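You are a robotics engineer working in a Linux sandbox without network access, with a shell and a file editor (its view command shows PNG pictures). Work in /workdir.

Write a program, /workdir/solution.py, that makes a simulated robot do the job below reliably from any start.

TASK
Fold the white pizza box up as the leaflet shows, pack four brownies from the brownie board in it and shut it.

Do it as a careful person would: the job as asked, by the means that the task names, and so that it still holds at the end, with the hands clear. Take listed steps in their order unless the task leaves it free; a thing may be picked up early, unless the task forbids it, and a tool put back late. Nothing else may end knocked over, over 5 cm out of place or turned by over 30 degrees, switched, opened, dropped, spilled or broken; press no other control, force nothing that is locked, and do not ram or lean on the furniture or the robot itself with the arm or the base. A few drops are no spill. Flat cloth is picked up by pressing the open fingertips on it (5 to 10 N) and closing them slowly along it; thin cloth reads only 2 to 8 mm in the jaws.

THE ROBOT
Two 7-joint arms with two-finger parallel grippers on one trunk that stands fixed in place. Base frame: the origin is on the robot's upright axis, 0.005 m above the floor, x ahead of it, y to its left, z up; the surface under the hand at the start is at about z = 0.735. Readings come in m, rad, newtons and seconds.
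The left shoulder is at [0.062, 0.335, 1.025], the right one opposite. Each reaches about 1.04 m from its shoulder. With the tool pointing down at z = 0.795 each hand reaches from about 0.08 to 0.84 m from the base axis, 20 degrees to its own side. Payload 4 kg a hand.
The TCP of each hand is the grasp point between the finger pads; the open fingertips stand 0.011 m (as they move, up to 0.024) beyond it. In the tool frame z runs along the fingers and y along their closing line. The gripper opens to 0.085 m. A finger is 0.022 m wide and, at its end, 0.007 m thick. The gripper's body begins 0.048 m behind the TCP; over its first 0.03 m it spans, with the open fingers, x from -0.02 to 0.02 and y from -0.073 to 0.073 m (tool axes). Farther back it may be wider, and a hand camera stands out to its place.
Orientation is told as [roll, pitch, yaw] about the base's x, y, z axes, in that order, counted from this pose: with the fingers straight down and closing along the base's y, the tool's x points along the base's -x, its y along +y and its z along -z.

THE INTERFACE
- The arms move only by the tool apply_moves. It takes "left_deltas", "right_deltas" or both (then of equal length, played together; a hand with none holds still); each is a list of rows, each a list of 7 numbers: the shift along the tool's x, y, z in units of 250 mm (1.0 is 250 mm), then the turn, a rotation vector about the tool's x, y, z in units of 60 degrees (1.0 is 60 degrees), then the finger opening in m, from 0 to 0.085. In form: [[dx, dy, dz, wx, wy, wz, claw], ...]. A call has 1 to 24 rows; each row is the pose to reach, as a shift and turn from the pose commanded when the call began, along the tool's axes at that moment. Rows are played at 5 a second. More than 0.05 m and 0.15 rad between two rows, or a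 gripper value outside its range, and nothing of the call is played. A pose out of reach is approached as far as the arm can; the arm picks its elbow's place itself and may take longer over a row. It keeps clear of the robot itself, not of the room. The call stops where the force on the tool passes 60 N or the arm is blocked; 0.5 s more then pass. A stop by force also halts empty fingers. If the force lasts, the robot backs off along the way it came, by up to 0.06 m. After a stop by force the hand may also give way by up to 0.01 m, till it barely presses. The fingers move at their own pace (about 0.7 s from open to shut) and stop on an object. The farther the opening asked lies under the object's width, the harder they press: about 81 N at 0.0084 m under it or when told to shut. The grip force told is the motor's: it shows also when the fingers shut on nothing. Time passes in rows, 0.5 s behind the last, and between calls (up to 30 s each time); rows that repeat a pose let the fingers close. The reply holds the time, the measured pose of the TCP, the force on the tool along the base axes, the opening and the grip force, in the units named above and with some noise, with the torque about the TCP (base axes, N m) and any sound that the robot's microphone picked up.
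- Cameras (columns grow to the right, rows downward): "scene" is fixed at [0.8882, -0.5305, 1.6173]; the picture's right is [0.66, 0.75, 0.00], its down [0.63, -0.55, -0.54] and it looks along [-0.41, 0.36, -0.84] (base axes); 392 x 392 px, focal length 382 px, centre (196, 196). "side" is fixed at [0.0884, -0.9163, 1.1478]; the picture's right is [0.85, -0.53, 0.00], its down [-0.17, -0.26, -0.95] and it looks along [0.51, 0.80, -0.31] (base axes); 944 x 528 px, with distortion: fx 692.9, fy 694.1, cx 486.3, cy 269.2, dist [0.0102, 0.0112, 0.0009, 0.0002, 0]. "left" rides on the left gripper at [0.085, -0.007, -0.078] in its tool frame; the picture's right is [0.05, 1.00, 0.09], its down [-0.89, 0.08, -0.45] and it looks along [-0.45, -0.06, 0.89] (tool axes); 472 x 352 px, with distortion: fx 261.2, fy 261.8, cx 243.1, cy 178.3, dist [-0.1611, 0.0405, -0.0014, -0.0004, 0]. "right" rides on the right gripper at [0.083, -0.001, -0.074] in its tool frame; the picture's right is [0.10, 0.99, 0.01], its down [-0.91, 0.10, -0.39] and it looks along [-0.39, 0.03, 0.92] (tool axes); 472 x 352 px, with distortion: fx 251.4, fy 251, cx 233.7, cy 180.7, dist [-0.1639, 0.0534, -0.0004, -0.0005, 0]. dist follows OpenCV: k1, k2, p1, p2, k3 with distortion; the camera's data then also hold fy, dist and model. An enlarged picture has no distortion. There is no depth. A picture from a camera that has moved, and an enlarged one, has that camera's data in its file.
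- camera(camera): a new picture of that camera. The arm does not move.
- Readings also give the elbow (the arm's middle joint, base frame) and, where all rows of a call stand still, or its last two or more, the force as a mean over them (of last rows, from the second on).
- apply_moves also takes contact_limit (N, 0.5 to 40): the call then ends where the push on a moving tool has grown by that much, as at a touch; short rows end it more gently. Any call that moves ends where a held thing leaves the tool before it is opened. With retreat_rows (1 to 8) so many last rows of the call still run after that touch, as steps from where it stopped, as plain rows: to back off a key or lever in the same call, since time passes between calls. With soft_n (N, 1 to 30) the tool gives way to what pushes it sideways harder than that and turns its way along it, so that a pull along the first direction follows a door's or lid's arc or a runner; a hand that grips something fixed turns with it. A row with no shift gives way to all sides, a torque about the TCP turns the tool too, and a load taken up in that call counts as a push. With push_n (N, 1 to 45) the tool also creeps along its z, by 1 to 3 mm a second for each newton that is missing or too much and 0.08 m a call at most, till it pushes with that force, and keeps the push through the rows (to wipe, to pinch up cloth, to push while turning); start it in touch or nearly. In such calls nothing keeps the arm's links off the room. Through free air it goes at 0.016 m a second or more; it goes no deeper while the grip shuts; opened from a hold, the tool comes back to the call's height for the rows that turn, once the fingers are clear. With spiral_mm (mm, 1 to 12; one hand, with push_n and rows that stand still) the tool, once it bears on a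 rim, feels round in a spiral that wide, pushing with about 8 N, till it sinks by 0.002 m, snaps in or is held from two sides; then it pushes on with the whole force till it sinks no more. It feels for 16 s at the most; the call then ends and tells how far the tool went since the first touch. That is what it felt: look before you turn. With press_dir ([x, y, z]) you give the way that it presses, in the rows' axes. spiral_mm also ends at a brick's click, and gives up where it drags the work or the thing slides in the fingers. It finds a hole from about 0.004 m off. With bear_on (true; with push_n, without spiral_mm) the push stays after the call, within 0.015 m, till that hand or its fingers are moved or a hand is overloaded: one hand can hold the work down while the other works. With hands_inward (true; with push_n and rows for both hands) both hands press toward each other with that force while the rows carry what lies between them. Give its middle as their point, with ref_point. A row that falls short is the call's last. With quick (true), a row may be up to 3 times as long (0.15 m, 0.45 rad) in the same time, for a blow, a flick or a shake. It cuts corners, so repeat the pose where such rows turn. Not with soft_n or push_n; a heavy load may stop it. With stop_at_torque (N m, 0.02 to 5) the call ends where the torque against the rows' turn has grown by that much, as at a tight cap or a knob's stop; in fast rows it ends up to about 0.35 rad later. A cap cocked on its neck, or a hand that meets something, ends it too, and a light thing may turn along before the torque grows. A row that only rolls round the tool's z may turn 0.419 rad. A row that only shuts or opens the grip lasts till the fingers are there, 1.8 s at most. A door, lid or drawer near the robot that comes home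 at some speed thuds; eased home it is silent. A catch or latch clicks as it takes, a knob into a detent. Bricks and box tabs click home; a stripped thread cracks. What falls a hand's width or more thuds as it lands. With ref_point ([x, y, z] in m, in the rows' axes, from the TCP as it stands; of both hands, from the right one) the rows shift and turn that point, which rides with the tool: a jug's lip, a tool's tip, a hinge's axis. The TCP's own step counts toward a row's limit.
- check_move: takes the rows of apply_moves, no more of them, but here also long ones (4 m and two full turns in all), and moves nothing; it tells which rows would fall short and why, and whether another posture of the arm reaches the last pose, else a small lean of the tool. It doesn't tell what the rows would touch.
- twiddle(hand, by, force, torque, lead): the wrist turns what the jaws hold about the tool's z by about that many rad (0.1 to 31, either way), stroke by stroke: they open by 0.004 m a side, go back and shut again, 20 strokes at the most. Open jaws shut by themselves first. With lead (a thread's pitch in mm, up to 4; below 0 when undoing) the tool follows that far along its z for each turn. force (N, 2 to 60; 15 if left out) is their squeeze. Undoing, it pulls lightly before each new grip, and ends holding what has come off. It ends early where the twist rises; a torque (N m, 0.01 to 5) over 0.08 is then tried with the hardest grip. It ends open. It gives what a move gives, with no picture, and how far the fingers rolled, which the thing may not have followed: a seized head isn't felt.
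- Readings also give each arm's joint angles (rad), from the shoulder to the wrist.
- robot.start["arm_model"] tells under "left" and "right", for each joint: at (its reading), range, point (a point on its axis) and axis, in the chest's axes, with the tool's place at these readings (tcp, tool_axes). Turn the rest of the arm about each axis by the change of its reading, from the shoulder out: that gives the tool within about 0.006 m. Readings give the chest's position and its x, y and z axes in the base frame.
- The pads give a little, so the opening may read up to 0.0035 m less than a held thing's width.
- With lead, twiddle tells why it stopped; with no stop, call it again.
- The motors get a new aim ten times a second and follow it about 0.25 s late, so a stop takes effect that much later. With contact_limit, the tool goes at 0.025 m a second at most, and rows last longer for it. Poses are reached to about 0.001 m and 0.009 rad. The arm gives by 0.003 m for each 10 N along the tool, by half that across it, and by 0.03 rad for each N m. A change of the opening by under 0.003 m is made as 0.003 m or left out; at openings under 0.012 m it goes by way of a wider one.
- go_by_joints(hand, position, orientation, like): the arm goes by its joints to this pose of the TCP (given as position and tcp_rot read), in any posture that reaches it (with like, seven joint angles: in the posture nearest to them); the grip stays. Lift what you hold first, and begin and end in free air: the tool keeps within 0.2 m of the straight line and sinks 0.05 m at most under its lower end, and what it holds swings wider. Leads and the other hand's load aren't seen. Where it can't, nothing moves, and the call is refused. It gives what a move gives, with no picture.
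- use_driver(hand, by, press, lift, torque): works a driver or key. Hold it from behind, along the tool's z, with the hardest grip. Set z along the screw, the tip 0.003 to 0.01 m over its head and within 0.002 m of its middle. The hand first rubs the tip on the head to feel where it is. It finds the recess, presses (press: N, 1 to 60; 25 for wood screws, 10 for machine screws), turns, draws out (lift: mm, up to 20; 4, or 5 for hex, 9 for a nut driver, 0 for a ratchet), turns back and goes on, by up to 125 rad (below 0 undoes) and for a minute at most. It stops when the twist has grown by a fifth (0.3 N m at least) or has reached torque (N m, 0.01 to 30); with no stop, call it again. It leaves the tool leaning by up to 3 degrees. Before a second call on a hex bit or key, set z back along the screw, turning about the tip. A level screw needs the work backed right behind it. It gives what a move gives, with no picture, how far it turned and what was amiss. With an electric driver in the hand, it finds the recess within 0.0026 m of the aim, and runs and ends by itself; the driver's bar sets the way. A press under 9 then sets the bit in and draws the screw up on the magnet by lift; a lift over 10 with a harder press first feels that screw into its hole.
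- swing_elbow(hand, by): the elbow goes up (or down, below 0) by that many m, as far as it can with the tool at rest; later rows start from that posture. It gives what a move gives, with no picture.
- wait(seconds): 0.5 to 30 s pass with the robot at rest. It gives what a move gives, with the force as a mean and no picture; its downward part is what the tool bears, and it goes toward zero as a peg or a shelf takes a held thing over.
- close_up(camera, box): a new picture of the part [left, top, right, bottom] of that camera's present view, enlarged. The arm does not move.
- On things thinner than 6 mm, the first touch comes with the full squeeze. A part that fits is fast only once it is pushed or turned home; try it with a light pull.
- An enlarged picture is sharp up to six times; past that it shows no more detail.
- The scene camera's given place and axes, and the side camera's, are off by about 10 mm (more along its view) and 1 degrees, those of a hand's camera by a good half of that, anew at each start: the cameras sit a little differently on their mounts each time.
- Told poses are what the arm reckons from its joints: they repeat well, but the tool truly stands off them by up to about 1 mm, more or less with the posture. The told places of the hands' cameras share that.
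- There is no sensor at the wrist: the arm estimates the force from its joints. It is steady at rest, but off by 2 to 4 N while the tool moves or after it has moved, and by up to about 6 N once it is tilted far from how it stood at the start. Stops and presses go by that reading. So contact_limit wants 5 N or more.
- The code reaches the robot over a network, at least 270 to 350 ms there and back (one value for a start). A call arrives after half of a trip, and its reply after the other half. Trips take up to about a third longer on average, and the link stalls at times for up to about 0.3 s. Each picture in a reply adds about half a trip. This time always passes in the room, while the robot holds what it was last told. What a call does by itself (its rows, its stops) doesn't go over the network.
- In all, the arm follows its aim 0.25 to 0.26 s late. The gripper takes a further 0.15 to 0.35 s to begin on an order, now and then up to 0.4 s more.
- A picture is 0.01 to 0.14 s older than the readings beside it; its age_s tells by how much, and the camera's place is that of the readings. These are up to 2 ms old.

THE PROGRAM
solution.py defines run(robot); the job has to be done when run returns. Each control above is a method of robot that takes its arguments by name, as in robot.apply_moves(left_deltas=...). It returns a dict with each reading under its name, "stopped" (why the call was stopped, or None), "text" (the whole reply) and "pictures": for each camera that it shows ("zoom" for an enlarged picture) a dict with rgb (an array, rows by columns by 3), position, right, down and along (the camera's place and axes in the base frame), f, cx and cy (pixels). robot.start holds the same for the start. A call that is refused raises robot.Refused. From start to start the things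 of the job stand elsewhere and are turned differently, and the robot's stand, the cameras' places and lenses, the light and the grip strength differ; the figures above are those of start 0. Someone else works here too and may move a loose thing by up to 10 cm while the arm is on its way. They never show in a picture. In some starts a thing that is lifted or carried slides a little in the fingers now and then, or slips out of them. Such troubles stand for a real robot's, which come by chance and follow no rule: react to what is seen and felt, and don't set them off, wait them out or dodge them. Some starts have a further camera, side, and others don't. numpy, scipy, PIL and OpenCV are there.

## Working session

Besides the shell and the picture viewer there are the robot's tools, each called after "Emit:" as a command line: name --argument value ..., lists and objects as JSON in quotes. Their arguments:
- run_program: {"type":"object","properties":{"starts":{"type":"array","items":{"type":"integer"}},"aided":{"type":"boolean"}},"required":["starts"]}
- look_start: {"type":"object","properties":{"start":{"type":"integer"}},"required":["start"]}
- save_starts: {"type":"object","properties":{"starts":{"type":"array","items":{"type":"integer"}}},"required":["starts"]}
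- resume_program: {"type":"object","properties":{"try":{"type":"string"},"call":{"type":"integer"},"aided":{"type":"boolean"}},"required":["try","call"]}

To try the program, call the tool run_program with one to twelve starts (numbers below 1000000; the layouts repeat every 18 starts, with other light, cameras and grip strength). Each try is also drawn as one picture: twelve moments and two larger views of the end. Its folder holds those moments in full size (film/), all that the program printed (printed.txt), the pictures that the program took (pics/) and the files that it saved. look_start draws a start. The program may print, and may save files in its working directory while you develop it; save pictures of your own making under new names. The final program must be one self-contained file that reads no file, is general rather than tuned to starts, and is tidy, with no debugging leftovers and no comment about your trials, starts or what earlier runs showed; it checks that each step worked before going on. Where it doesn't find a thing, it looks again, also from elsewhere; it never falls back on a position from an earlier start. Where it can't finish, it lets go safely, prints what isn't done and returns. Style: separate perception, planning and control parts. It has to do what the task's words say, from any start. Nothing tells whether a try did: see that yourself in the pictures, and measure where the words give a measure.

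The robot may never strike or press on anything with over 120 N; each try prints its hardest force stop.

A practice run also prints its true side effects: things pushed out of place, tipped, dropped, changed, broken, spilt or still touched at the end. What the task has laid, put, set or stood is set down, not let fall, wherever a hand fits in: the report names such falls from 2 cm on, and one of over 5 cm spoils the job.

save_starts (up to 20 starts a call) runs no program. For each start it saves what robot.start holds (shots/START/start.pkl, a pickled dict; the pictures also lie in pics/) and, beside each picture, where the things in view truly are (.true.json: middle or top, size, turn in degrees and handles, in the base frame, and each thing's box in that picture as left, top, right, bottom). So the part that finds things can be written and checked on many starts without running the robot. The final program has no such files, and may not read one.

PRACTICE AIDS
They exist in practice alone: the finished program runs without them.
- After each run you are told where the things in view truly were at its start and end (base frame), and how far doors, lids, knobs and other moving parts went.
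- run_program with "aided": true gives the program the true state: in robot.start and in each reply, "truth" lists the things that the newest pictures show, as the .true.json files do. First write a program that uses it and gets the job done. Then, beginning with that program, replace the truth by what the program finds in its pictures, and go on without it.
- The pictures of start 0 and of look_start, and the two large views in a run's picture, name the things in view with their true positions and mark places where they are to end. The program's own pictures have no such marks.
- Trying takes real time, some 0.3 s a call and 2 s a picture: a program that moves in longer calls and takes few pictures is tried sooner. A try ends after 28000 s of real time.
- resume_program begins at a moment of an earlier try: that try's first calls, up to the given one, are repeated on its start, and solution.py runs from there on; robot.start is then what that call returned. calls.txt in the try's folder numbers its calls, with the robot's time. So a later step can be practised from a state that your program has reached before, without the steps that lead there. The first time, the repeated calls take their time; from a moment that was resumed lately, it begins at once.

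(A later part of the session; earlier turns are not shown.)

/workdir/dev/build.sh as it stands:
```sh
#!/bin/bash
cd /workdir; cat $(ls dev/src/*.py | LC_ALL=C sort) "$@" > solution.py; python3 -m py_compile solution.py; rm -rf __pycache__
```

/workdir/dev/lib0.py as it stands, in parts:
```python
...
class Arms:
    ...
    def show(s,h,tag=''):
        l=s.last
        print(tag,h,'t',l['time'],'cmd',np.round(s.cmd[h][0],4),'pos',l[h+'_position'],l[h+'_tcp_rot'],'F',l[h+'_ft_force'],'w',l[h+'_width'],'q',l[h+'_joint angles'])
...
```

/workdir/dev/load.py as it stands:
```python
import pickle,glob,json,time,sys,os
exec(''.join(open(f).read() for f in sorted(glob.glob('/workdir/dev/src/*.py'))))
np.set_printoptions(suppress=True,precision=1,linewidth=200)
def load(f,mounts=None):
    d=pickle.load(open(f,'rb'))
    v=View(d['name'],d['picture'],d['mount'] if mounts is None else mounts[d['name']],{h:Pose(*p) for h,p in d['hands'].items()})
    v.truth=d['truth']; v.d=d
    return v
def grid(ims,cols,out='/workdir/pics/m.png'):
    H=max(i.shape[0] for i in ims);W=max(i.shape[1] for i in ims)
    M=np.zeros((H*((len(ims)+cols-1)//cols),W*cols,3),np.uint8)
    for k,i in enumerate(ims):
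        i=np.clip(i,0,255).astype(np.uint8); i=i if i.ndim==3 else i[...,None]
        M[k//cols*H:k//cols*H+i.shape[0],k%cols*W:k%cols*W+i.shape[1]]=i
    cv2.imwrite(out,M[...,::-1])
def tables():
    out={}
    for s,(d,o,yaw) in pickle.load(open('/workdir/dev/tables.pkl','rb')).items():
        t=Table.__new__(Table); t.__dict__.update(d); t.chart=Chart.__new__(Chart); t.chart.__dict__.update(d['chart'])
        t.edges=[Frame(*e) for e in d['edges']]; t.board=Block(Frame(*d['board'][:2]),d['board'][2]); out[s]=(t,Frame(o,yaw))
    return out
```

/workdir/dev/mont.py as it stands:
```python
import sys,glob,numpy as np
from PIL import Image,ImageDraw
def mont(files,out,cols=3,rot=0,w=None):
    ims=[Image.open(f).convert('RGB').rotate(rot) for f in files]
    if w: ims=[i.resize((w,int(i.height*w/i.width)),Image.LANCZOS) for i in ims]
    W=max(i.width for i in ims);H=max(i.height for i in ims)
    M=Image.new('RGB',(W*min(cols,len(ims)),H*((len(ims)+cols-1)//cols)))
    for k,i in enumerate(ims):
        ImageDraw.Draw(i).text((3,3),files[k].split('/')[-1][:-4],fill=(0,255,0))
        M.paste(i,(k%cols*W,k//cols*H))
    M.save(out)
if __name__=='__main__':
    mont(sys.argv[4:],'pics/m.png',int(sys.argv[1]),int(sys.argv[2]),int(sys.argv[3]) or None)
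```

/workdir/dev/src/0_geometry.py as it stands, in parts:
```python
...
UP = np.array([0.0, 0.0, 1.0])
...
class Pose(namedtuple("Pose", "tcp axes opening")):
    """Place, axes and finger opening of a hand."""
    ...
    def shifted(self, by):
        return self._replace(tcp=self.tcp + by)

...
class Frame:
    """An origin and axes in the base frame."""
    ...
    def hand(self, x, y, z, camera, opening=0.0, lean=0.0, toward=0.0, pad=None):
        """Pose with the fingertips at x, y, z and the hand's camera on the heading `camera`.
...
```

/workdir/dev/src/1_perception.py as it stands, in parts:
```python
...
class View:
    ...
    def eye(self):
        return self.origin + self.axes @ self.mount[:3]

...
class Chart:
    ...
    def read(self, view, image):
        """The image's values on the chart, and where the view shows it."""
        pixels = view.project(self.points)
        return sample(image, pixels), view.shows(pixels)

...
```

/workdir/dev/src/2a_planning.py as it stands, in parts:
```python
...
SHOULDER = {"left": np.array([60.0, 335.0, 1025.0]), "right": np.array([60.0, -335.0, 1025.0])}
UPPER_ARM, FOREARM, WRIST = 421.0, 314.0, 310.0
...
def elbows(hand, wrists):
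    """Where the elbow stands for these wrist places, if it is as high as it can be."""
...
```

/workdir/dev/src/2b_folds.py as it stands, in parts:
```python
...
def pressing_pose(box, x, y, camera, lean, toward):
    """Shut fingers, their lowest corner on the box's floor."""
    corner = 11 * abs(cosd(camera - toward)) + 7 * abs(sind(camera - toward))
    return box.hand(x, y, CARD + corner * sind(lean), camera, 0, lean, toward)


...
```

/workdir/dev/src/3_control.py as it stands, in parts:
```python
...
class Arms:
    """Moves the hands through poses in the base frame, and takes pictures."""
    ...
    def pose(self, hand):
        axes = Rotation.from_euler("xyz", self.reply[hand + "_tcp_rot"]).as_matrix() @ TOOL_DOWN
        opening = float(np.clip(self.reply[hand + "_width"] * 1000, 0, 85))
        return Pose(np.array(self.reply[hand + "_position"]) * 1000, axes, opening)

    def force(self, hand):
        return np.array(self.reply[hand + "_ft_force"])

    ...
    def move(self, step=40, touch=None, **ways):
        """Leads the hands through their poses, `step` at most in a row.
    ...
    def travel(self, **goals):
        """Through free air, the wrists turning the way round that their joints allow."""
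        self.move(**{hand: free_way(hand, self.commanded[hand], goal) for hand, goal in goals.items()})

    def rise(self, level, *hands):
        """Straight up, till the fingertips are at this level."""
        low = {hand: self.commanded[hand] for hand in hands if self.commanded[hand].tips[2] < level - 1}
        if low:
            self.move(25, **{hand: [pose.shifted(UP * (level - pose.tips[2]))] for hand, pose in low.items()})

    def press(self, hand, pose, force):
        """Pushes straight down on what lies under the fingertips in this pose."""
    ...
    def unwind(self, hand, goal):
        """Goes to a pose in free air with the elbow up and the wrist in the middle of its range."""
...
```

```bash
cd /workdir; for r in runs/048_*; do echo "== $r"; cat $r/log.txt; done
```

```text
== runs/048_start0
c23 t48 v12 survey 529,41,735,9 e(0.4 0.6 0.0 -0.1) 
c29 t60 v12 feel_table  e(0.4 0.6 0.9 -0.1) 
c43 t96 v12 play l w60.5 F-1,-1,-2 hold -3,-4,32 e(0.6 1.6 0.9 -0.1) RS=80
c48 t104 v14 locate 0.98 e(0.8 0.6 0.9 -0.2) 
c55 t126 v14 slide 510,100,735,-85 e(0.1 1.0 0.0 0.0) 
c58 t129 v16 locate 1.00 e(-0.7 0.6 0.0 0.0) 
c71 t163 v16 play l w60.0 F0,-1,-2 hold -2,-2,33 e(-1.7 0.7 0.0 0.0) LBE=-4 LFE=-4 LS=83
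c76 t170 v18 locate 0.99 e(-1.2 0.1 0.0 0.0) 
c86 t192 v18 play l w0.0 F-1,-2,-3 hold -1,-4,33 e(-1.1 1.1 0.0 0.0) LFE=92 LS=71
c90 t204 v18 play l w0.0 F-1,-1,-1 hold 0,-3,32 e(-1.1 1.1 0.0 0.0) LBE=92
c93 t209 v18 play l w0.0 F0,-2,-1 hold 0,-3,32 e(-1.1 1.1 0.0 0.0) LS=83
c98 t216 v20 locate 0.99 e(-0.3 0.4 0.0 -0.1) 
c108 t239 v20 play r w0.0 F1,0,0 hold -5,0,34 e(-0.3 0.4 0.0 -0.1) RFE=92 RS=69
c112 t251 v20 play r w0.0 F2,0,0 hold -4,0,33 e(-0.3 0.4 0.0 -0.1) RBE=92
c115 t256 v20 play r w0.0 F1,0,0 hold -4,0,34 e(-0.3 0.4 0.0 -0.1) RS=80
c120 t264 v22 locate 1.00 e(-0.4 0.1 0.0 -0.1) 
c136 t296 v22 play r w50.4 F1,0,-1 hold 0,1,30 e(-0.3 1.1 0.0 -0.1) FW=36 WT=34
c141 t302 v24 locate 1.00 e(-0.4 -0.1 0.0 -0.1) 
  ! c160 stopped in row 3 (right hand): the held thing left the tool; the commanded pose is now the measured one 
c169 t348 v24 play r w9.2 F6,2,-1 hold -5,3,38 e(0.6 -0.1 0.0 -0.1) FW=89 IW=109 LFE=89 LS=88 RFE=89 RS=88 WT=70
  ! c174 click, click
c175 t356 v24 play r w0.0 F-2,-6,16 hold -5,3,37 e(0.6 -0.1 0.0 -0.1) IW=98 WT=80
c180 t363 v26 locate 1.00 e(-0.2 -0.2 0.0 0.0) 
c187 t385 v26 slide 460,190,735,-30 e(-0.9 -0.5 0.0 0.0) 
  ! c188 stopped in row 4 (left hand): the force on the tool passed its limit at 116 N (the readings are from after the stop); the commanded pose is now the measured one 
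             ^^^^^^^^^^^^^^^^^^^^^^^^^^^^^^^^^
  File "solution.py", line 1086, in travel
    self.move(**{hand: free_way(hand, self.commanded[hand], goal) for hand, goal in goals.items()})
    ~~~~~~~~~^^^^^^^^^^^^^^^^^^^^^^^^^^^^^^^^^^^^^^^^^^^^^^^^^^^^^^^^^^^^^^^^^^^^^^^^^^^^^^^^^^^^^^
  File "solution.py", line 1052, in move
    raise Failure("an arm was stopped: %s" % self.reply["stopped"])
<run_path>.Failure: an arm was stopped: stopped in row 4 (left hand): the force on the tool passed its limit at 116 N (the readings are from after the stop); the commanded pose is now the measured one

== runs/048_start1
c23 t51 v12 survey 596,147,740,-106 e(-0.6 -0.3 0.2 -0.4) 
c28 t61 v12 feel_table  e(-0.2 1.9 0.3 -0.4) 
c42 t96 v12 play l w60.1 F0,0,0 hold -4,-5,29 e(-7.3 5.0 0.3 0.6) LBE=-7 LFE=-7 LS=83
c47 t104 v14 locate 1.00 e(-0.2 -0.4 0.3 0.2) 
c53 t124 v14 slide 540,140,740,-95 e(0.0 0.0 0.2 0.0) 
c56 t126 v16 locate 1.00 e(-0.6 0.5 0.2 0.3) 
c69 t159 v16 play r w60.1 F-1,-1,-2 hold -1,5,35 e(-1.9 4.4 0.2 0.3) RS=81
c74 t166 v18 locate 1.00 e(-0.6 -0.1 0.2 0.1) 
c83 t187 v18 play r w0.0 F-3,0,-2 hold -2,2,34 e(1.1 3.1 0.2 0.1) RFE=92 RS=71
c87 t199 v18 play r w0.0 F-2,1,-2 hold -2,2,34 e(1.1 3.1 0.2 0.1) RBE=92
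c90 t204 v18 play r w0.0 F-1,1,-1 hold -3,3,34 e(-1.0 3.9 0.2 0.1) RS=82
c95 t211 v20 locate 1.00 e(-0.5 -0.7 0.2 -0.1) 
c105 t235 v20 play l w0.0 F0,0,0 hold -5,-3,31 e(-6.9 3.8 0.2 -0.1) LFE=88 LS=75
c109 t246 v20 play l w0.0 F-1,0,0 hold -3,-3,29 e(-6.3 7.8 0.2 -4.1) LBE=92
c112 t252 v20 play l w0.0 F0,-1,-1 hold -3,-4,30 e(-5.4 8.9 0.2 -4.1) 
c117 t261 v22 locate 1.00 e(-0.6 0.2 0.2 0.3) 
c133 t293 v22 play r w50.4 F-2,0,-4 hold 2,0,33 e(0.8 4.5 0.2 0.3) FW=35 WT=34
c138 t300 v24 locate 1.00 e(-0.9 -1.1 0.2 0.2) 
  ! c162 stopped in row 3 (right hand): the held thing left the tool; the commanded pose is now the measured one 
c166 t348 v24 play r w9.7 F2,0,-4 hold -3,2,37 e(1.1 -0.8 0.2 -0.8) FW=89 IW=108 LS=88 RFE=89 RS=88 WT=71
  ! c170 click, click
c172 t356 v24 play r w0.0 F-4,-4,12 hold -2,1,36 e(0.9 0.2 0.2 -0.8) IW=98 WT=80
c177 t363 v26 locate 1.00 e(-0.8 -1.4 0.2 -0.1) 
c184 t384 v26 slide 480,190,740,-20 e(-1.3 0.6 0.2 0.0) 
c187 t388 v28 locate 1.00 e(0.0 0.0 0.2 0.1) 
c200 t415 v28 play l w0.0 F-1,0,1 hold -4,-3,30 e(2.9 9.6 0.2 0.1) 
c204 t424 v28 play l w40.0 F2,-2,0 hold -3,-3,30 e(2.9 9.6 0.2 0.1) 
c209 t432 v30 locate 0.00 e(-2.2 0.3 0.2 0.1) 
c217 t450 v30 play l w0.0 F1,0,-2 hold -3,-2,30 e(3.2 8.6 0.0 0.0) 
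c220 t462 v30 play l w24.8 F0,0,0 hold -3,-2,30 e(3.2 8.6 0.0 0.0) 
c225 t476 v30 play l w4.7 F-2,0,-2 hold -3,-1,30 e(2.9 9.6 0.0 0.0) 
c226 t479 v30 play l w61.9 F-1,0,0 hold -3,-1,30 e(2.9 9.6 0.0 0.0) 
c231 t487 v32 locate 0.00 e(0.0 0.0 0.0 0.0) 
c239 t503 v32 play l w0.0 F0,-1,0 hold -4,-4,31 e(3.2 8.6 0.0 0.0) 
c242 t514 v32 play l w24.8 F0,0,-2 hold -3,-3,31 e(3.2 8.6 0.0 0.0) 
c247 t528 v32 play l w6.5 F3,-1,0 hold -3,-3,31 e(3.2 8.6 0.0 0.0) 
c248 t530 v32 play l w62.3 F1,-1,-1 hold -3,-3,30 e(3.2 8.6 0.0 0.0) 
c253 t539 v34 locate 0.00 e(-1.3 0.6 0.0 0.0) 
c261 t553 v34 play l w0.0 F1,1,-1 hold -5,-4,29 e(0.8 6.7 0.0 0.0) 
c264 t561 v34 play l w29.9 F2,1,-1 hold -5,-3,29 e(1.7 7.0 0.0 0.0) 
c269 t568 v36 locate 0.00 e(-1.9 -0.7 0.0 0.0) 
== runs/048_start13
c23 t53 v12 survey 486,247,748,47 e(0.2 -0.4 -1.1 -0.1) 
c27 t63 v12 feel_table  e(0.2 -0.4 0.0 -0.1) 
c41 t98 v12 play r w60.5 F1,-2,0 hold -2,3,36 e(2.3 -1.2 0.0 -0.1) LS=82
c46 t106 v14 locate 0.88 e(0.8 1.0 0.0 0.0) 
c53 t130 v14 slide 450,220,748,-95 e(0.0 0.0 -1.1 0.0) 
c56 t133 v16 locate 0.98 e(-0.3 0.3 -1.1 -0.0) 
c68 t167 v16 play r w60.5 F2,-1,-1 hold -4,4,36 e(-1.4 1.2 -1.1 -0.0) RS=81
c73 t173 v18 locate 0.93 e(-0.3 -0.2 -1.1 -0.2) 
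c82 t196 v18 play r w0.0 F-1,-2,-1 hold -4,2,36 e(-0.4 0.8 -1.1 -0.2) RFE=92 RS=70
c86 t208 v18 play r w0.0 F-2,0,-1 hold -4,2,36 e(0.6 0.9 -1.1 -0.2) RBE=92
c89 t214 v18 play r w0.0 F-1,-3,0 hold -3,3,36 e(-0.4 0.8 -1.1 -0.2) RS=82
c94 t221 v20 locate 0.93 e(0.6 0.0 -1.1 -0.3) 
c104 t246 v20 play l w0.0 F0,0,0 hold -3,-4,31 e(-4.6 2.6 -1.1 0.7) LFE=90 LS=73
c108 t258 v20 play l w0.0 F-2,-1,2 hold -2,-4,31 e(-4.6 2.6 -1.1 0.7) LBE=90
c111 t263 v20 play l w0.0 F-2,1,2 hold -4,-7,32 e(-2.6 2.8 -1.1 0.7) LS=82
c116 t272 v22 locate 0.91 e(-0.0 -0.5 -1.1 0.2) 
c132 t304 v22 play r w50.4 F-1,-1,-1 hold -2,1,36 e(0.8 1.6 -1.1 0.2) FW=37 WT=33
c137 t311 v24 locate 0.99 e(-0.0 -0.1 -1.1 -0.2) 
c164 t362 v24 play r w9.2 F3,1,3 hold -3,1,39 e(-0.0 -0.1 -1.1 -0.2) FW=89 IW=108 LS=88 RFE=89 RS=88 WT=72
  ! c169 click, click
c170 t371 v24 play r w0.0 F-1,-3,12 hold -2,1,39 e(-0.0 -0.1 -1.1 -0.2) IW=98 WT=80
c175 t378 v26 locate 0.99 e(-0.2 -0.2 -1.1 -0.3) 
c182 t400 v26 slide 450,180,748,-30 e(0.4 1.4 -1.1 0.0) 
c185 t404 v28 locate 0.96 e(-0.3 -0.1 -1.1 0.1) 
c198 t433 v28 play l w3.2 F1,-1,3 hold -4,-7,34 e(0.8 4.0 -1.1 0.1) L=84
c202 t443 v28 play l w40.0 F-3,1,0 hold -4,-7,34 e(0.8 4.0 -1.1 0.1) 
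c207 t452 v30 locate 0.00 e(1.2 -2.7 -1.1 0.1) BW=35 L=38
c215 t469 v30 play l w3.7 F-2,4,0 hold -4,-6,33 e(0.6 5.0 0.0 0.0) 
c218 t481 v30 play l w24.8 F-2,0,0 hold -3,-4,31 e(0.1 5.8 0.0 0.0) 
c223 t494 v30 play l w5.3 F-2,1,-2 hold -1,-3,30 e(1.0 6.3 0.0 0.0) L=30 LLW=172
c224 t497 v30 play l w62.3 F-1,-2,2 hold -2,-4,32 e(1.8 6.8 0.0 -1.0) 
c229 t505 v32 locate 0.02 e(-0.4 4.9 0.0 -6.5) L=42 LLW=88
c237 t522 v32 play l w3.7 F-1,1,3 hold -5,-6,35 e(0.5 5.0 0.0 0.0) 
c240 t534 v32 play l w24.8 F-1,0,2 hold -5,-6,35 e(0.5 5.0 0.0 0.0) 
  ! c244 stopped in row 6 (left hand): the held thing left the tool; the commanded pose is now the measured one 
c246 t550 v32 play l w8.5 F-1,-1,0 hold -4,-1,35 e(-1.9 7.0 0.0 1.0) L=31 RLW=162
c247 t553 v32 play l w62.8 F-1,1,2 hold -4,-1,35 e(-1.9 7.0 0.0 1.0) 
c252 t562 v34 locate 0.02 e(-0.7 -3.2 -0.0 1.4) L=43 RLW=85
c260 t577 v34 play l w2.8 F-1,0,1 hold -4,-8,31 e(-0.3 4.5 0.0 0.0) LF=-2
c263 t586 v34 play l w29.9 F0,2,2 hold -3,-7,31 e(-0.3 4.5 0.0 0.0) BW=31 LF=46
c268 t593 v36 locate 0.00 e(-1.2 -1.9 0.0 0.0) 
== runs/048_start5
c23 t50 v12 survey 391,291,750,-24 e(0.3 -0.1 -0.9 0.0) 
c27 t60 v12 feel_table  e(-0.6 -0.5 0.9 0.0) 
c42 t99 v12 play l w60.5 F-1,-1,1 hold -3,0,30 e(-2.2 5.4 0.9 0.0) RS=80
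c47 t108 v14 locate 0.84 e(0.8 -0.7 0.9 -0.1) 
c54 t131 v14 slide 450,220,750,-95 e(-0.9 -1.1 -0.9 0.0) 
c57 t134 v16 locate 0.98 e(-0.3 -1.1 -0.9 -0.2) 
c70 t169 v16 play l w59.9 F0,-1,2 hold -4,-5,33 e(-2.7 3.7 -0.9 -0.2) LBE=-3 LFE=-3 LS=83
c75 t177 v18 locate 0.95 e(0.8 -1.2 -0.9 0.6) 
c85 t202 v18 play l w0.0 F0,0,0 hold -4,-2,32 e(-4.5 3.3 -0.9 0.6) LFE=89 LS=73
c89 t214 v18 play l w0.0 F0,-1,0 hold -3,-2,32 e(-5.5 3.3 -0.9 0.6) LBE=90
c92 t219 v18 play l w0.0 F-1,0,0 hold -4,-2,33 e(-3.6 3.4 -0.9 0.6) LS=83
c97 t227 v20 locate 0.99 e(0.2 -0.3 -0.9 0.3) 
c107 t250 v20 play r w0.0 F-1,1,0 hold -1,-1,34 e(0.2 -0.3 -0.9 0.3) RFE=92 RS=69
c111 t261 v20 play r w0.0 F2,1,-1 hold -1,-1,34 e(0.2 -0.3 -0.9 0.3) RBE=92
c114 t267 v20 play r w0.0 F0,0,-1 hold -1,0,34 e(0.2 -0.3 -0.9 0.3) RS=81
c119 t273 v22 locate 0.95 e(0.8 -0.3 -0.9 0.0) 
c135 t305 v22 play r w50.5 F0,2,-1 hold 1,0,35 e(0.6 2.6 -0.9 0.0) FW=36 WT=34
c140 t312 v24 locate 0.99 e(0.7 -1.3 -0.9 -0.1) 
c167 t359 v24 play r w9.2 F-1,1,1 hold 0,-1,34 e(0.6 -0.3 -0.9 -0.1) FW=89 IW=108 LS=88 RFE=89 RS=88 WT=71
  ! c172 click, click
c173 t368 v24 play r w0.0 F-2,-6,16 hold 0,0,34 e(0.6 -0.3 -0.9 -0.1) IW=98 WT=80
c178 t375 v26 locate 0.99 e(0.2 -1.2 -0.9 -0.2) 
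c185 t394 v26 slide 460,210,750,-30 e(0.9 0.5 -0.9 0.0) 
c188 t398 v28 locate 0.99 e(0.1 -0.5 -0.9 -0.1) 
c201 t422 v28 play l w2.7 F1,1,0 hold -4,-4,33 e(0.2 5.4 -0.9 -0.1) L=82
c205 t431 v28 play l w40.0 F-1,-2,0 hold -4,-4,33 e(0.2 5.4 -0.9 -0.1) 
c210 t436 v30 locate 0.00 e(-0.8 -1.0 -0.9 -0.1) BW=37 L=33
c218 t449 v30 play l w2.7 F1,2,2 hold -2,-3,31 e(1.0 6.3 0.0 0.0) 
c221 t461 v30 play l w24.8 F-1,0,0 hold -2,-2,31 e(1.0 6.3 0.0 1.0) 
  ! c225 stopped in row 6 (left hand): the held thing left the tool; the commanded pose is now the measured one 
c227 t476 v30 play l w6.5 F-3,2,0 hold 2,-1,30 e(4.4 8.3 0.0 -2.0) L=29 LLW=164
c228 t478 v30 play l w62.4 F0,0,0 hold 3,0,29 e(4.4 8.3 0.0 -2.0) 
c233 t483 v32 locate 0.02 e(1.7 -4.5 -0.0 2.7) L=37 LLW=86
c241 t497 v32 play l w2.7 F2,0,0 hold -3,-2,32 e(-0.1 5.8 0.0 0.0) 
c244 t509 v32 play l w24.8 F1,-1,0 hold -3,-1,32 e(-0.1 5.8 0.0 0.0) 
  ! c248 stopped in row 6 (left hand): the held thing left the tool; the commanded pose is now the measured one 
c250 t524 v32 play l w4.9 F3,-2,0 hold -3,3,31 e(-3.4 7.3 0.0 2.0) L=27 RLW=172
c251 t527 v32 play l w62.4 F0,-1,1 hold -3,4,31 e(-3.4 7.3 0.0 2.0) 
c256 t533 v34 locate 0.00 e(-2.0 -2.4 0.0 2.0) L=36 RLW=92
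c264 t547 v34 play l w2.7 F0,-1,1 hold -4,-5,34 e(-0.3 4.5 0.0 0.0) 
c267 t556 v34 play l w30.0 F1,-2,1 hold -2,-3,33 e(-0.8 5.3 0.0 0.0) BW=34 LF=46
c272 t563 v36 locate 0.00 e(-2.6 -1.5 0.0 0.0) 
```

View /workdir/runs/048_start0/film.png

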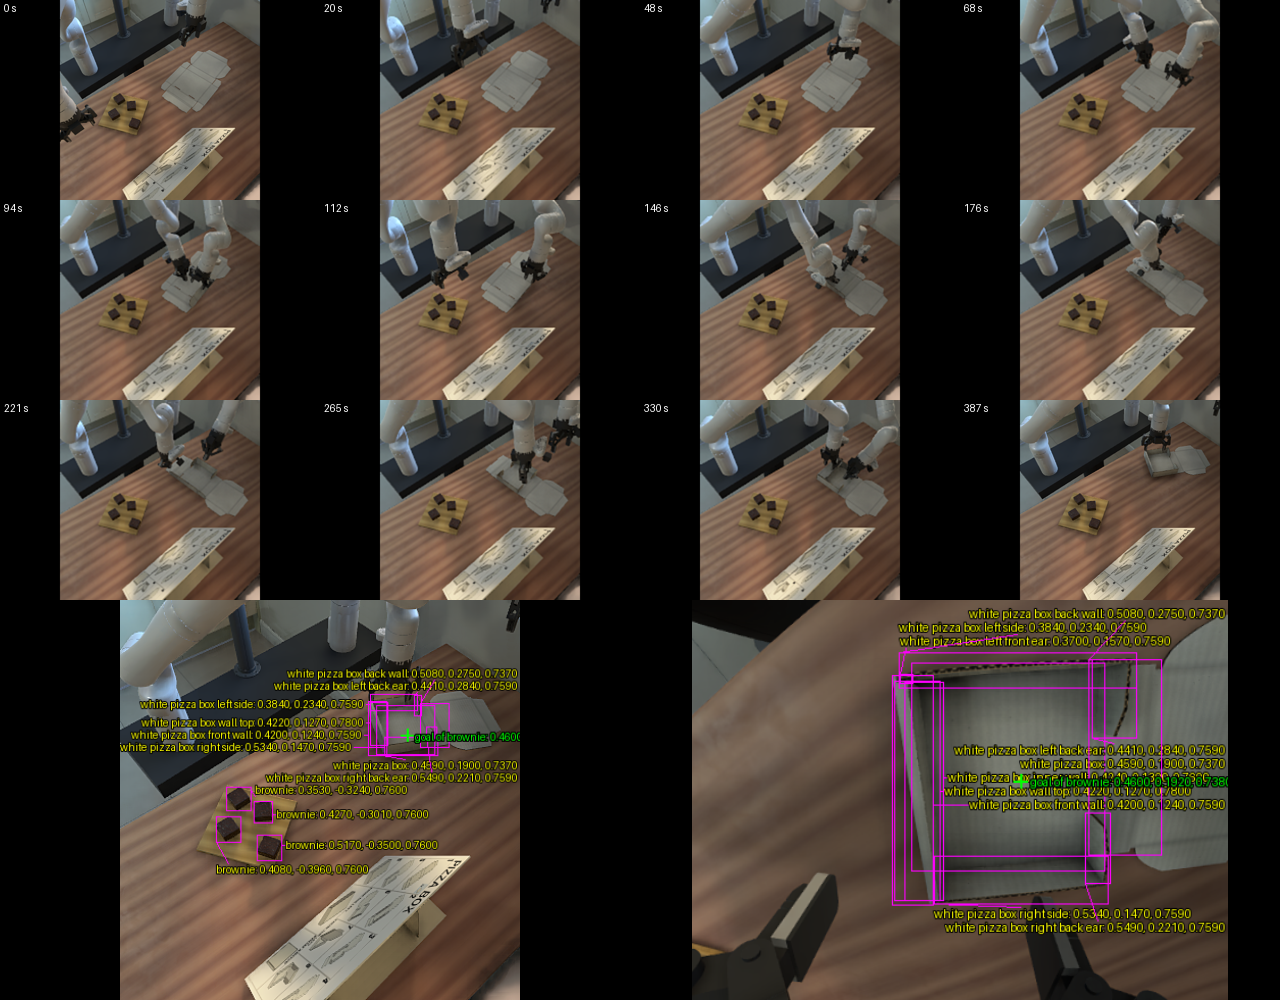

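```bash
cd /workdir; cat > dev/run_b.py <<'E'
def run(robot):
    a=Arms(robot); r=robot.start
    print(r['text'][:900])
    robot.camera(camera='side'); robot.camera(camera='left')
    D=[]
    a.unwind('left',Frame().hand(450,350,1000,0,0)); a.unwind('right',Frame().hand(450,-200,1000,0,0))
    for h,x,y,cam,ln,to in (('right',500,0,0,0,0),('right',400,-100,0,0,0),('right',520,0,-90,25,-90),('right',520,0,90,25,-90),('right',480,0,60,20,-120),('right',450,-30,-30,20,-30),('right',350,-100,-30,20,-30),
                             ('left',330,380,0,0,0),('left',650,200,0,0,0),('left',640,150,90,25,90),('left',350,400,-45,25,-45),('left',350,400,0,25,0),('left',660,200,0,25,180)):
        P=pressing_pose(Frame((0,0,732.5)),x,y,cam,ln,to)
        a.travel(**{h:P.shifted(110*UP)}); a.move(**{h:[P.shifted(6*UP)]}); f0=a.force(h); e0=a.pose(h).tips-a.commanded[h].tips
        a.press(h,P,36)
        rad=(P.tips-SHOULDER[h])*(1,1,0); rad/=np.linalg.norm(rad); tan=np.cross(UP,rad); C=a.commanded[h]
        for d in (0*UP,-3*rad,-6*rad,-4*rad+3*tan,-4*rad-3*tan):
            a.move(**{h:[C.shifted(d)]}); D.append(dict(h=h,P=tuple(P),give=a.pose(h).tips-a.commanded[h].tips-e0,f=a.force(h)-f0,elbow=a.reply[h+'_elbow'],tips=a.pose(h).tips,q=a.reply[h+'_joint angles']))
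        a.rise(850,h)
    pickle.dump(D,open('give.pkl','wb'))
E
dev/build.sh dev/dbg.py dev/run_b.py
```

```text
(no output)
```

Emit:
resume_program --try "048_start0" --call 188

```text
start 0: the program ran to its end; ended at 615 s after 167 calls; force stops 1, the hardest at 116 N; side effects: none; picture: runs/049_start0/film.png
truly, at the start (base frame, m): white pizza box middle [0.529, 0.042, 0.737], turned 9.0 degrees; brownie middle [0.517, -0.35, 0.76], turned 29.0 degrees; white pizza box inside top [0.529, 0.044, 0.738], turned 9.0 degrees; brownie middle [0.427, -0.301, 0.76], turned -126.0 degrees; brownie middle [0.353, -0.324, 0.76], turned -2.0 degrees; brownie middle [0.408, -0.396, 0.76], turned 85.0 degrees; white pizza box left side middle [0.422, 0.025, 0.737], turned to 0.0 degrees (shut 90.0, open 0.0); white pizza box left back ear middle [0.407, 0.121, 0.737], turned to 0.0 degrees (shut 90.0, open 0.0); white pizza box back wall middle [0.514, 0.139, 0.737], turned to -0.0 degrees (shut 90.0, open 0.0); white pizza box left front ear middle [0.439, -0.074, 0.737], turned to -0.0 degrees (shut 90.0, open 0.0); white pizza box front wall middle [0.545, -0.055, 0.737], turned to -0.0 degrees (shut 90.0, open 0.0); white pizza box wall top middle [0.549, -0.079, 0.737], turned to -0.0 degrees (shut 90.0, open 0.0); white pizza box left lid wing middle [0.401, 0.218, 0.737], turned to 0.0 degrees (shut 90.0, open 0.0); white pizza box lid middle [0.499, 0.231, 0.737], turned to 0.0 degrees (shut 90.0, open 0.0); white pizza box right side middle [0.636, 0.059, 0.737], turned to 0.0 degrees (shut 90.0, open 0.0); white pizza box inner wall middle [0.553, -0.103, 0.737], turned to 0.0 degrees (shut 90.0, open 0.0)
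truly, at the end (base frame, m): white pizza box middle [0.459, 0.19, 0.737], turned -30.0 degrees; brownie middle [0.517, -0.35, 0.76], turned 29.0 degrees; white pizza box inside top [0.46, 0.192, 0.738], turned -30.0 degrees; brownie middle [0.427, -0.301, 0.76], turned -126.0 degrees; brownie middle [0.353, -0.324, 0.76], turned -2.0 degrees; brownie middle [0.408, -0.396, 0.76], turned 85.0 degrees; white pizza box right back ear middle [0.549, 0.221, 0.759], turned to 92.6 degrees (shut 90.0, open 0.0); white pizza box right side middle [0.534, 0.147, 0.759], turned to 88.7 degrees (shut 90.0, open 0.0); white pizza box right lid wing middle [0.642, 0.309, 0.737], turned to 0.1 degrees (shut 90.0, open 0.0); white pizza box back wall middle [0.508, 0.275, 0.737], turned to -0.0 degrees (shut 90.0, open 0.0); white pizza box lid middle [0.555, 0.356, 0.737], turned to 0.0 degrees (shut 90.0, open 0.0); white pizza box left back ear middle [0.441, 0.284, 0.759], turned to 92.4 degrees (shut 90.0, open 0.0); white pizza box wall top middle [0.422, 0.127, 0.78], turned to 81.2 degrees (shut 90.0, open 0.0); white pizza box inner wall middle [0.424, 0.13, 0.76], turned to 97.7 degrees (shut 90.0, open 0.0); white pizza box front wall middle [0.42, 0.124, 0.759], turned to 89.4 degrees (shut 90.0, open 0.0); white pizza box lid flap middle [0.6, 0.432, 0.737], turned to 0.0 degrees (shut 90.0, open 0.0)
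truly, parts that move: white pizza box left side turns from 90 (shut) to 0 (open) degrees: 0 at the start, 0 to 142.1 on the way, 88.7 at the end; white pizza box left back ear turns from 90 (shut) to 0 (open) degrees: 0 at the start, -17 to 171.9 on the way, 92.4 at the end; white pizza box back wall turns from 90 (shut) to 0 (open) degrees: -0 at the start, -0.3 to 0.1 on the way, -0 at the end; white pizza box left front ear turns from 90 (shut) to 0 (open) degrees: -0 at the start, -17 to 172 on the way, 89.5 at the end; white pizza box front wall turns from 90 (shut) to 0 (open) degrees: -0 at the start, -0 to 91 on the way, 89.4 at the end; white pizza box wall top turns from 90 (shut) to 0 (open) degrees: -0 at the start, -0 to 98.4 on the way, 81.2 at the end; white pizza box left lid wing turns from 90 (shut) to 0 (open) degrees: 0 at the start, 0 to 0.2 on the way, 0.2 at the end; white pizza box lid turns from 90 (shut) to 0 (open) degrees: 0 at the start, 0 to 0.1 on the way, 0 at the end
time: 386.7
left_position: [0.5324, 0.5079, 0.9959]
left_tcp_rot: [-0.024, 0.127, -2.958]
left_ft_force: [0.3, -0.6, -2.5]
left_wrist_torque: [0.26, -0.08, -0.17]
left_width: 0.0851
left_grip_force: 0.0
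left_joint angles: [-0.649, 0.456, -0.44, 1.491, 0.225, 1.114, -0.01]
left_elbow: [0.2023, 0.445, 1.4039]
right_position: [0.4357, 0.1354, 0.8805]
right_tcp_rot: [0.03, 0.014, -0.732]
right_ft_force: [1.6, -0.2, 0.0]
right_wrist_torque: [0.18, 0.2, 0.08]
right_width: 0.0851
right_grip_force: 0.1
right_joint angles: [0.656, 0.855, -0.48, 1.178, 0.377, 1.162, 1.281]
right_elbow: [0.3141, -0.1418, 1.303]
left joints allow a turn about the tool's z of: [3.665, -4.014]
right joints allow a turn about the tool's z of: [5.061, -2.094]
chest position: [0.0001, -0.0001, 1.0249]
chest axes: [[1.0, 0.0, 0.0], [0.0, 1.0, 0.0], [0.0, 0.0, 1.0]]
stops so far: 1, the hardest at 116 N
stopped in row 4 (l
```

```bash
cd /workdir; ls runs/049_start0/pics; python3 dev/mont.py 2 0 620 runs/049_start0/pics/*side.png runs/049_start0/pics/*left.png; tail -3 runs/048_start0/calls.txt
```

```text
227_side.json
227_side.png
228_left.json
228_left.png
186 383.6 s apply_moves
187 385.2 s apply_moves
188 386.7 s apply_moves
```

View /workdir/pics/m.png

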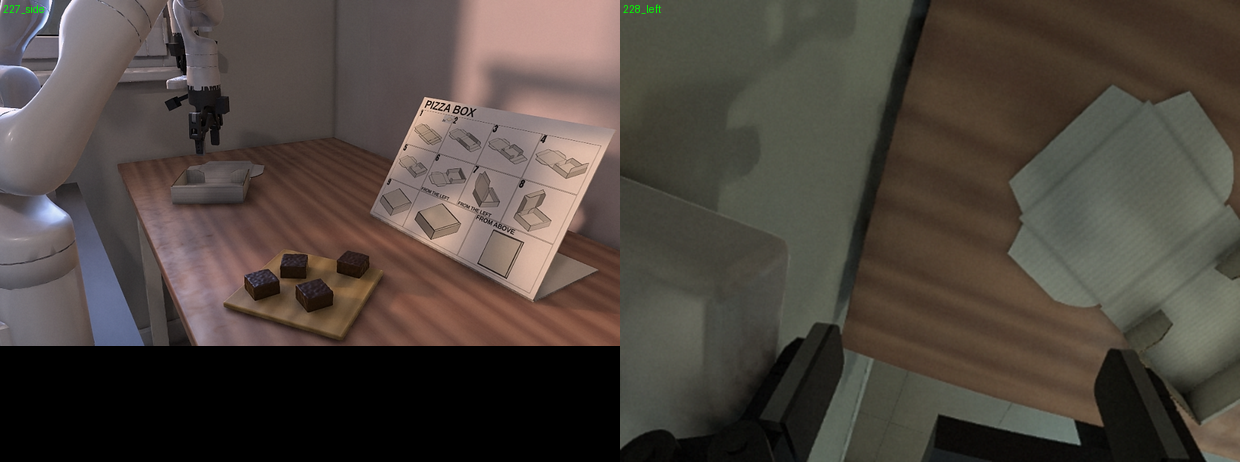

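```bash
cd /workdir; cat > dev/t1.py <<'E'
exec(open('/workdir/dev/load.py').read())
D=pickle.load(open('runs/049_start0/give.pkl','rb'))
S=lambda r:(r@r*np.eye(3)-np.outer(r,r))/1e6
def terms(d):
    P=Pose(*d['P']); t=P.axes[:,2]; w=P.tcp-WRIST*t; e=elbows(d['h'],w)
    return [np.eye(3),np.outer(t,t),S(P.tips-SHOULDER[d['h']]),S(P.tips-e),S(P.tips-w)]
for use in ([0,1,2,3,4],[0,2,3,4],[2,3,4],[2,4],[0,2],[0,2,3],[2,3]):
    A=np.vstack([np.column_stack([terms(d)[k]@d['f'] for k in use]) for d in D]); b=np.concatenate([d['give'] for d in D])
    c=np.linalg.lstsq(A,b,rcond=None)[0]; print(use,['%.3f'%x for x in c],(A@c-b).reshape(-1,3).std(0))
for k in range(0,len(D),5):
    d=D[k];P=Pose(*d['P']); rad=(P.tips-SHOULDER[d['h']])*(1,1,0); r=np.linalg.norm(rad); rad/=r; R=np.column_stack([rad,np.cross(UP,rad),UP])
    print(d['h'][0],int(r),(-P.axes[:,2]@R)[:2],' | '.join('%s f%s s%s'%((e['give']@R).round().astype(int),(e['f']@R).round().astype(int),((e['tips']-P.tips)@R).round().astype(int)[:2]) for e in D[k:k+3]))
E
python3 dev/t1.py
```

```text
[0, 1, 2, 3, 4] ['0.199', '0.108', '0.924', '0.943', '0.010'] [1.2 1.3 1. ]
[0, 2, 3, 4] ['0.307', '0.924', '0.943', '-0.958'] [1.2 1.3 1. ]
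[2, 3, 4] ['2.234', '-0.751', '1.545'] [2.1 1.6 3.5]
[2, 4] ['2.027', '0.513'] [1.9 1.5 3.5]
[0, 2] ['0.218', '1.447'] [1.5 1.3 1.4]
[0, 2, 3] ['0.278', '1.063', '0.644'] [1.2 1.4 1. ]
[2, 3] ['2.206', '-0.456'] [2.2 1.4 3.7]
r 553 [0. 0.] [ 6  1 20] f[-5 -2 34] s[0 0] | [ 9  1 20] f[ 0 -1 33] s[1 0] | [12  1 20] f[ 5 -1 31] s[1 0]
r 413 [0. 0.] [ 5  0 18] f[-2 -1 35] s[0 0] | [ 8  0 18] f[ 2  1 34] s[0 0] | [11  0 18] f[ 6  1 32] s[0 0]
r 569 [-0.2 -0.3] [ 5  0 21] f[-6 -1 33] s[0 1] | [ 8  0 21] f[-1  0 33] s[-1  1] | [11  0 21] f[ 5  0 31] s[0 1]
r 569 [-0.2 -0.3] [ 5  0 20] f[-5 -2 34] s[-1  0] | [ 8  0 20] f[ 0 -1 32] s[-1  0] | [11  0 20] f[ 3 -1 30] s[-1  0]
r 537 [-0.3 -0.1] [ 6 -1 19] f[-7  0 34] s[-1  0] | [ 9 -1 19] f[-2  1 32] s[-1  1] | [12 -1 19] f[ 2  1 30] s[-1  1]
r 495 [ 0.1 -0.3] [ 6 -1 20] f[-3 -1 35] s[0 0] | [ 9 -1 20] f[ 1 -1 33] s[0 0] | [12 -1 19] f[ 6 -1 31] s[0 0]
r 373 [ 0.1 -0.3] [ 2 -1 16] f[-3 -1 39] s[0 1] | [ 5 -1 16] f[ 1 -1 38] s[0 1] | [ 8 -1 16] f[ 5  1 36] s[0 1]
l 273 [0. 0.] [ 2 -1 11] f[-2 -1 35] s[0 0] | [ 5 -1 11] f[ 2 -2 34] s[0 0] | [ 8 -1 11] f[ 5 -3 33] s[-1  0]
l 605 [0. 0.] [ 5  0 22] f[-4  0 33] s[0 0] | [ 8  0 22] f[ 0  0 31] s[0 0] | [11  0 22] f[ 5  0 29] s[0 0]
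l 608 [-0.1  0.4] [ 7  1 22] f[-3  1 32] s[0 0] | [10  1 22] f[ 0  1 30] s[0 0] | [13  1 22] f[ 6  0 29] s[0 0]
l 297 [ 0.2 -0.4] [ 1 -1 14] f[-1 -2 37] s[-1  1] | [ 4 -1 14] f[ 4 -2 36] s[-1  1] | [ 7 -1 14] f[ 7 -1 35] s[-1  1]
l 297 [ 0.4 -0.1] [ 3  0 15] f[-1  1 36] s[0 0] | [ 6  0 15] f[ 3  0 36] s[0 0] | [ 9  0 15] f[ 6  0 35] s[0 0]
l 615 [-0.4 -0.1] [ 5  0 20] f[-7  1 31] s[1 1] | [ 8  0 21] f[-1  2 30] s[1 1] | [11  0 21] f[ 3  2 28] s[1 1]
```

```bash
cd /workdir; cat > dev/show.py <<'E'
exec(open('/workdir/dev/load.py').read())
# usage: show.py cols scale run:idx,idx ...
ims=[]
for a in sys.argv[3:]:
    r,ks=a.split(':')
    for k in ks.split(','):
        fs=sorted(glob.glob('runs/%s/v*.pkl'%r.replace('_','_start'))); d=pickle.load(open(fs[int(k)],'rb')); im=np.array(d['picture']['rgb'],np.uint8)
        im=cv2.resize(im,None,fx=float(sys.argv[2]),fy=float(sys.argv[2]),interpolation=cv2.INTER_CUBIC)
        cv2.putText(im,r+':'+k,(3,12),0,0.4,(0,255,0)); ims.append(im)
grid(ims,int(sys.argv[1]))
E
python3 dev/show.py 4 0.75 048_5:12,13,16,17,20,21,22,23,26,27,28,29,34,35 048_13:34,35
```

```text
(no output)
```

View /workdir/pics/m.png

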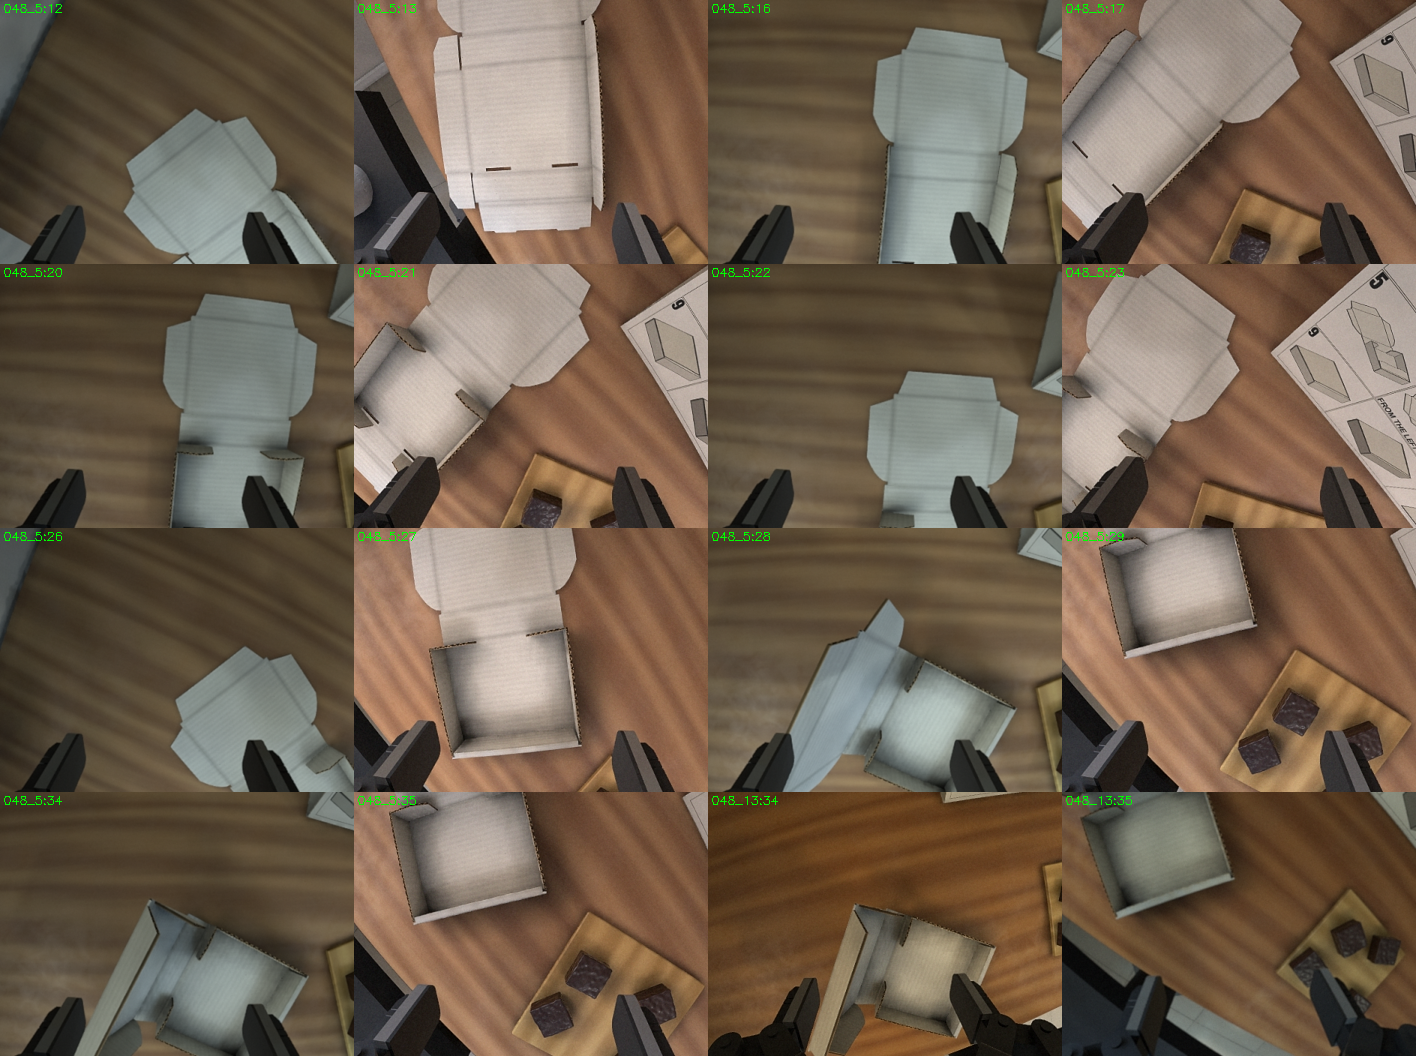

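```bash
cd /workdir; for r in runs/045_start{0,1,3,4,5,6} runs/044_start2; do echo "= $r"; grep -v "^\[" $r/printed.txt | cut -c1-230 | head -4; done; awk '/^def run\(/{p=1} p' runs/045_start0/solution.py
```

```text
= runs/045_start0

 46.0 0.026 6.5: pre 2.8 1.7 [0] | shut 6.9 1.6 [0] | up 6.9 1.5 [15] | held 6.9 1.5 [15] | down 6.9 1.4 [0] | 
 46.0 0.026 8: pre 5.3 1.7 [0] | shut 8.0 2.7 [0] | up 8.0 2.1 [15] | held 8.0 1.7 [15] | down 8.0 1.6 [0] | 
 46.0 0.026 10: pre 7.1 2.2 [0] | shut 9.7 4.1 [0] | up 9.7 3.9 [14] | held 9.7 3.7 [14] | down 9.7 3.6 [0] | 
= runs/045_start1

 45.0 0.024 6.5: pre 2.5 1.1 [0] | shut 6.8 2.1 [0] | up 6.8 1.8 [15] | held 6.8 1.2 [14] | down 6.8 2.1 [0] | 
 45.0 0.024 8: pre 5.0 1.0 [0] | shut 7.6 1.9 [0] | up 7.6 1.9 [15] | held 7.6 2.0 [14] | down 7.6 1.9 [0] | 
 45.0 0.024 10: pre 7.6 2.3 [0] | shut 9.0 3.6 [0] | up 9.0 3.6 [14] | held 9.0 3.2 [14] | down 9.0 2.8 [0] | 
= runs/045_start3

 49.0 0.024 6.5: pre 2.6 1.7 [0] | shut 4.9 3.4 [0] | up 4.9 3.4 [14] | held 4.9 2.8 [14] | down 4.9 3.4 [0] | 
 49.0 0.024 8: pre 4.9 11.2 [0] | shut 5.7 3.8 [0] | up 6.1 3.5 [15] | held 6.1 3.6 [15] | down 6.1 4.4 [1] | 
 49.0 0.024 10: pre 3.8 0.1 [0] | shut 7.6 5.3 [0] | up 8.0 5.1 [14] | held 8.0 5.1 [15] | down 8.0 5.9 [0] | 
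= runs/045_start4

 45.0 0.026 6.5: pre 2.7 0.8 [0] | shut 6.9 1.3 [0] | up 6.9 0.5 [15] | held 6.9 1.0 [15] | down 6.6 1.7 [0] | 
 45.0 0.026 8: NOTE 35.9 ['stopped in row 4 (right hand): the held thing left the tool; the commanded pose is now the measured one']
pre 3.8 1.2 [0] | shut 8.6 2.1 [0] | up 8.6 1.5 [14] | held 8.6 1.6 [14] | NOTE 44.9 ['stopped in row 2 (right hand): the held thing left the tool; the commanded pose is now the measured one']
= runs/045_start5

 48.0 0.028 6.5: NOTE 22.2 ['stopped in row 4 (right hand): the held thing left the tool; the commanded pose is now the measured one']
pre 2.4 0.1 [0] | shut 5.9 2.1 [0] | up 5.9 1.6 [14] | held 5.9 2.0 [14] | down 5.9 1.9 [0] | 
 48.0 0.028 8: pre 5.1 2.8 [0] | shut 7.5 5.9 [0] | up 5.9 19.6 [14] | held 7.5 5.7 [14] | down 7.5 5.2 [0] | 
= runs/045_start6

 48.0 0.027 6.5: pre -0.3 3.9 [] | shut 3.3 3.7 [] | NOTE 38.5 ['stopped in row 2 (right hand): the held thing left the tool; the commanded pose is now the measured one']
up 6.0 0.0 [] | held 6.4 0.0 [] | down 3.7 2.7 [] | 
 48.0 0.027 8: pre 4.7 2.1 [0] | shut 6.8 4.8 [0] | up 7.3 4.4 [14] | held 7.3 5.0 [14] | down 7.3 4.9 [0] | 
= runs/044_start2
NOTE 379.5 ['stopped in row 1 (right hand): the held thing left the tool; the commanded pose is now the measured one']
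8 shut t379 width 38.0 grip 2.8 [([0.445, -0.039, 0.761], 0, [0.048, 0.048, 0.026])]
8 up t381 width 40.4 grip 1.2 [([0.446, -0.039, 0.761], 0, [0.048, 0.048, 0.026])]
8 held t386 width 40.4 grip 0.9 [([0.446, -0.039, 0.761], 0, [0.048, 0.048, 0.026])]
def run(robot):
    a=Arms(robot)
    br=[t for t in things(robot.start) if t['name']=='brownie']
    h='right'
    c=np.mean([t['centre'] for t in br],0)*1000
    a.joints('left',Frame([450,350,740],0).pose(0,0,220,0,85),[0,.5,0,1.6,0,1,0])
    a.joints('right',Frame(c,0).pose(0,0,150,0,85),[0,.5,0,1.6,0,1,0])
    for t,d in zip(br,[6.5,8,10,12.5]):
        yaw=(t['yaw']+45)%90-45
        w=t['size'][0]*1000;g=w-d
        F=Frame(np.array(t['centre'][:2]+[t['foot_top_z'][0]])*1000,yaw)
        p,R,_=F.pose(0,0,3,0,g)
        a.go(right=[F.pose(0,0,70,0,64),(p,R,64)])
        def rep(tag):
            print(tag,'%.1f'%(w-a.last['right_width']*1000),a.last['right_grip_force'],[round((q['centre'][2]-t['centre'][2])*1000) for q in things(a.last) if q['name']=='brownie' and np.hypot(*(np.array(q['centre'])-t['centre'])[:2])<.02],end=' | ')
        print('\n',w,t['size'][2],d,end=': ')
        a.go(right=[(p,R,g+k*3.3) for k in (4,3,2,1)]); rep('pre')
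        a.go(right=[(p,R,g)]*3); rep('shut')
        a.go(8,right=F.pose(0,0,18,0,g)); rep('up')
        a.go(30,right=[F.pose(0,0,18,0,g)]*20); rep('held')
        a.go(8,right=F.pose(0,0,3.5,0,g)); rep('down')
        p,R,_=F.pose(0,0,3.5,0,g)
        a.go(right=[(p,R,w+8)]*2+[(p+[0,0,70],R,w+8)])
    a.go(right=Frame(c,0).pose(0,0,150,0,85)); robot.camera(camera='right')
```

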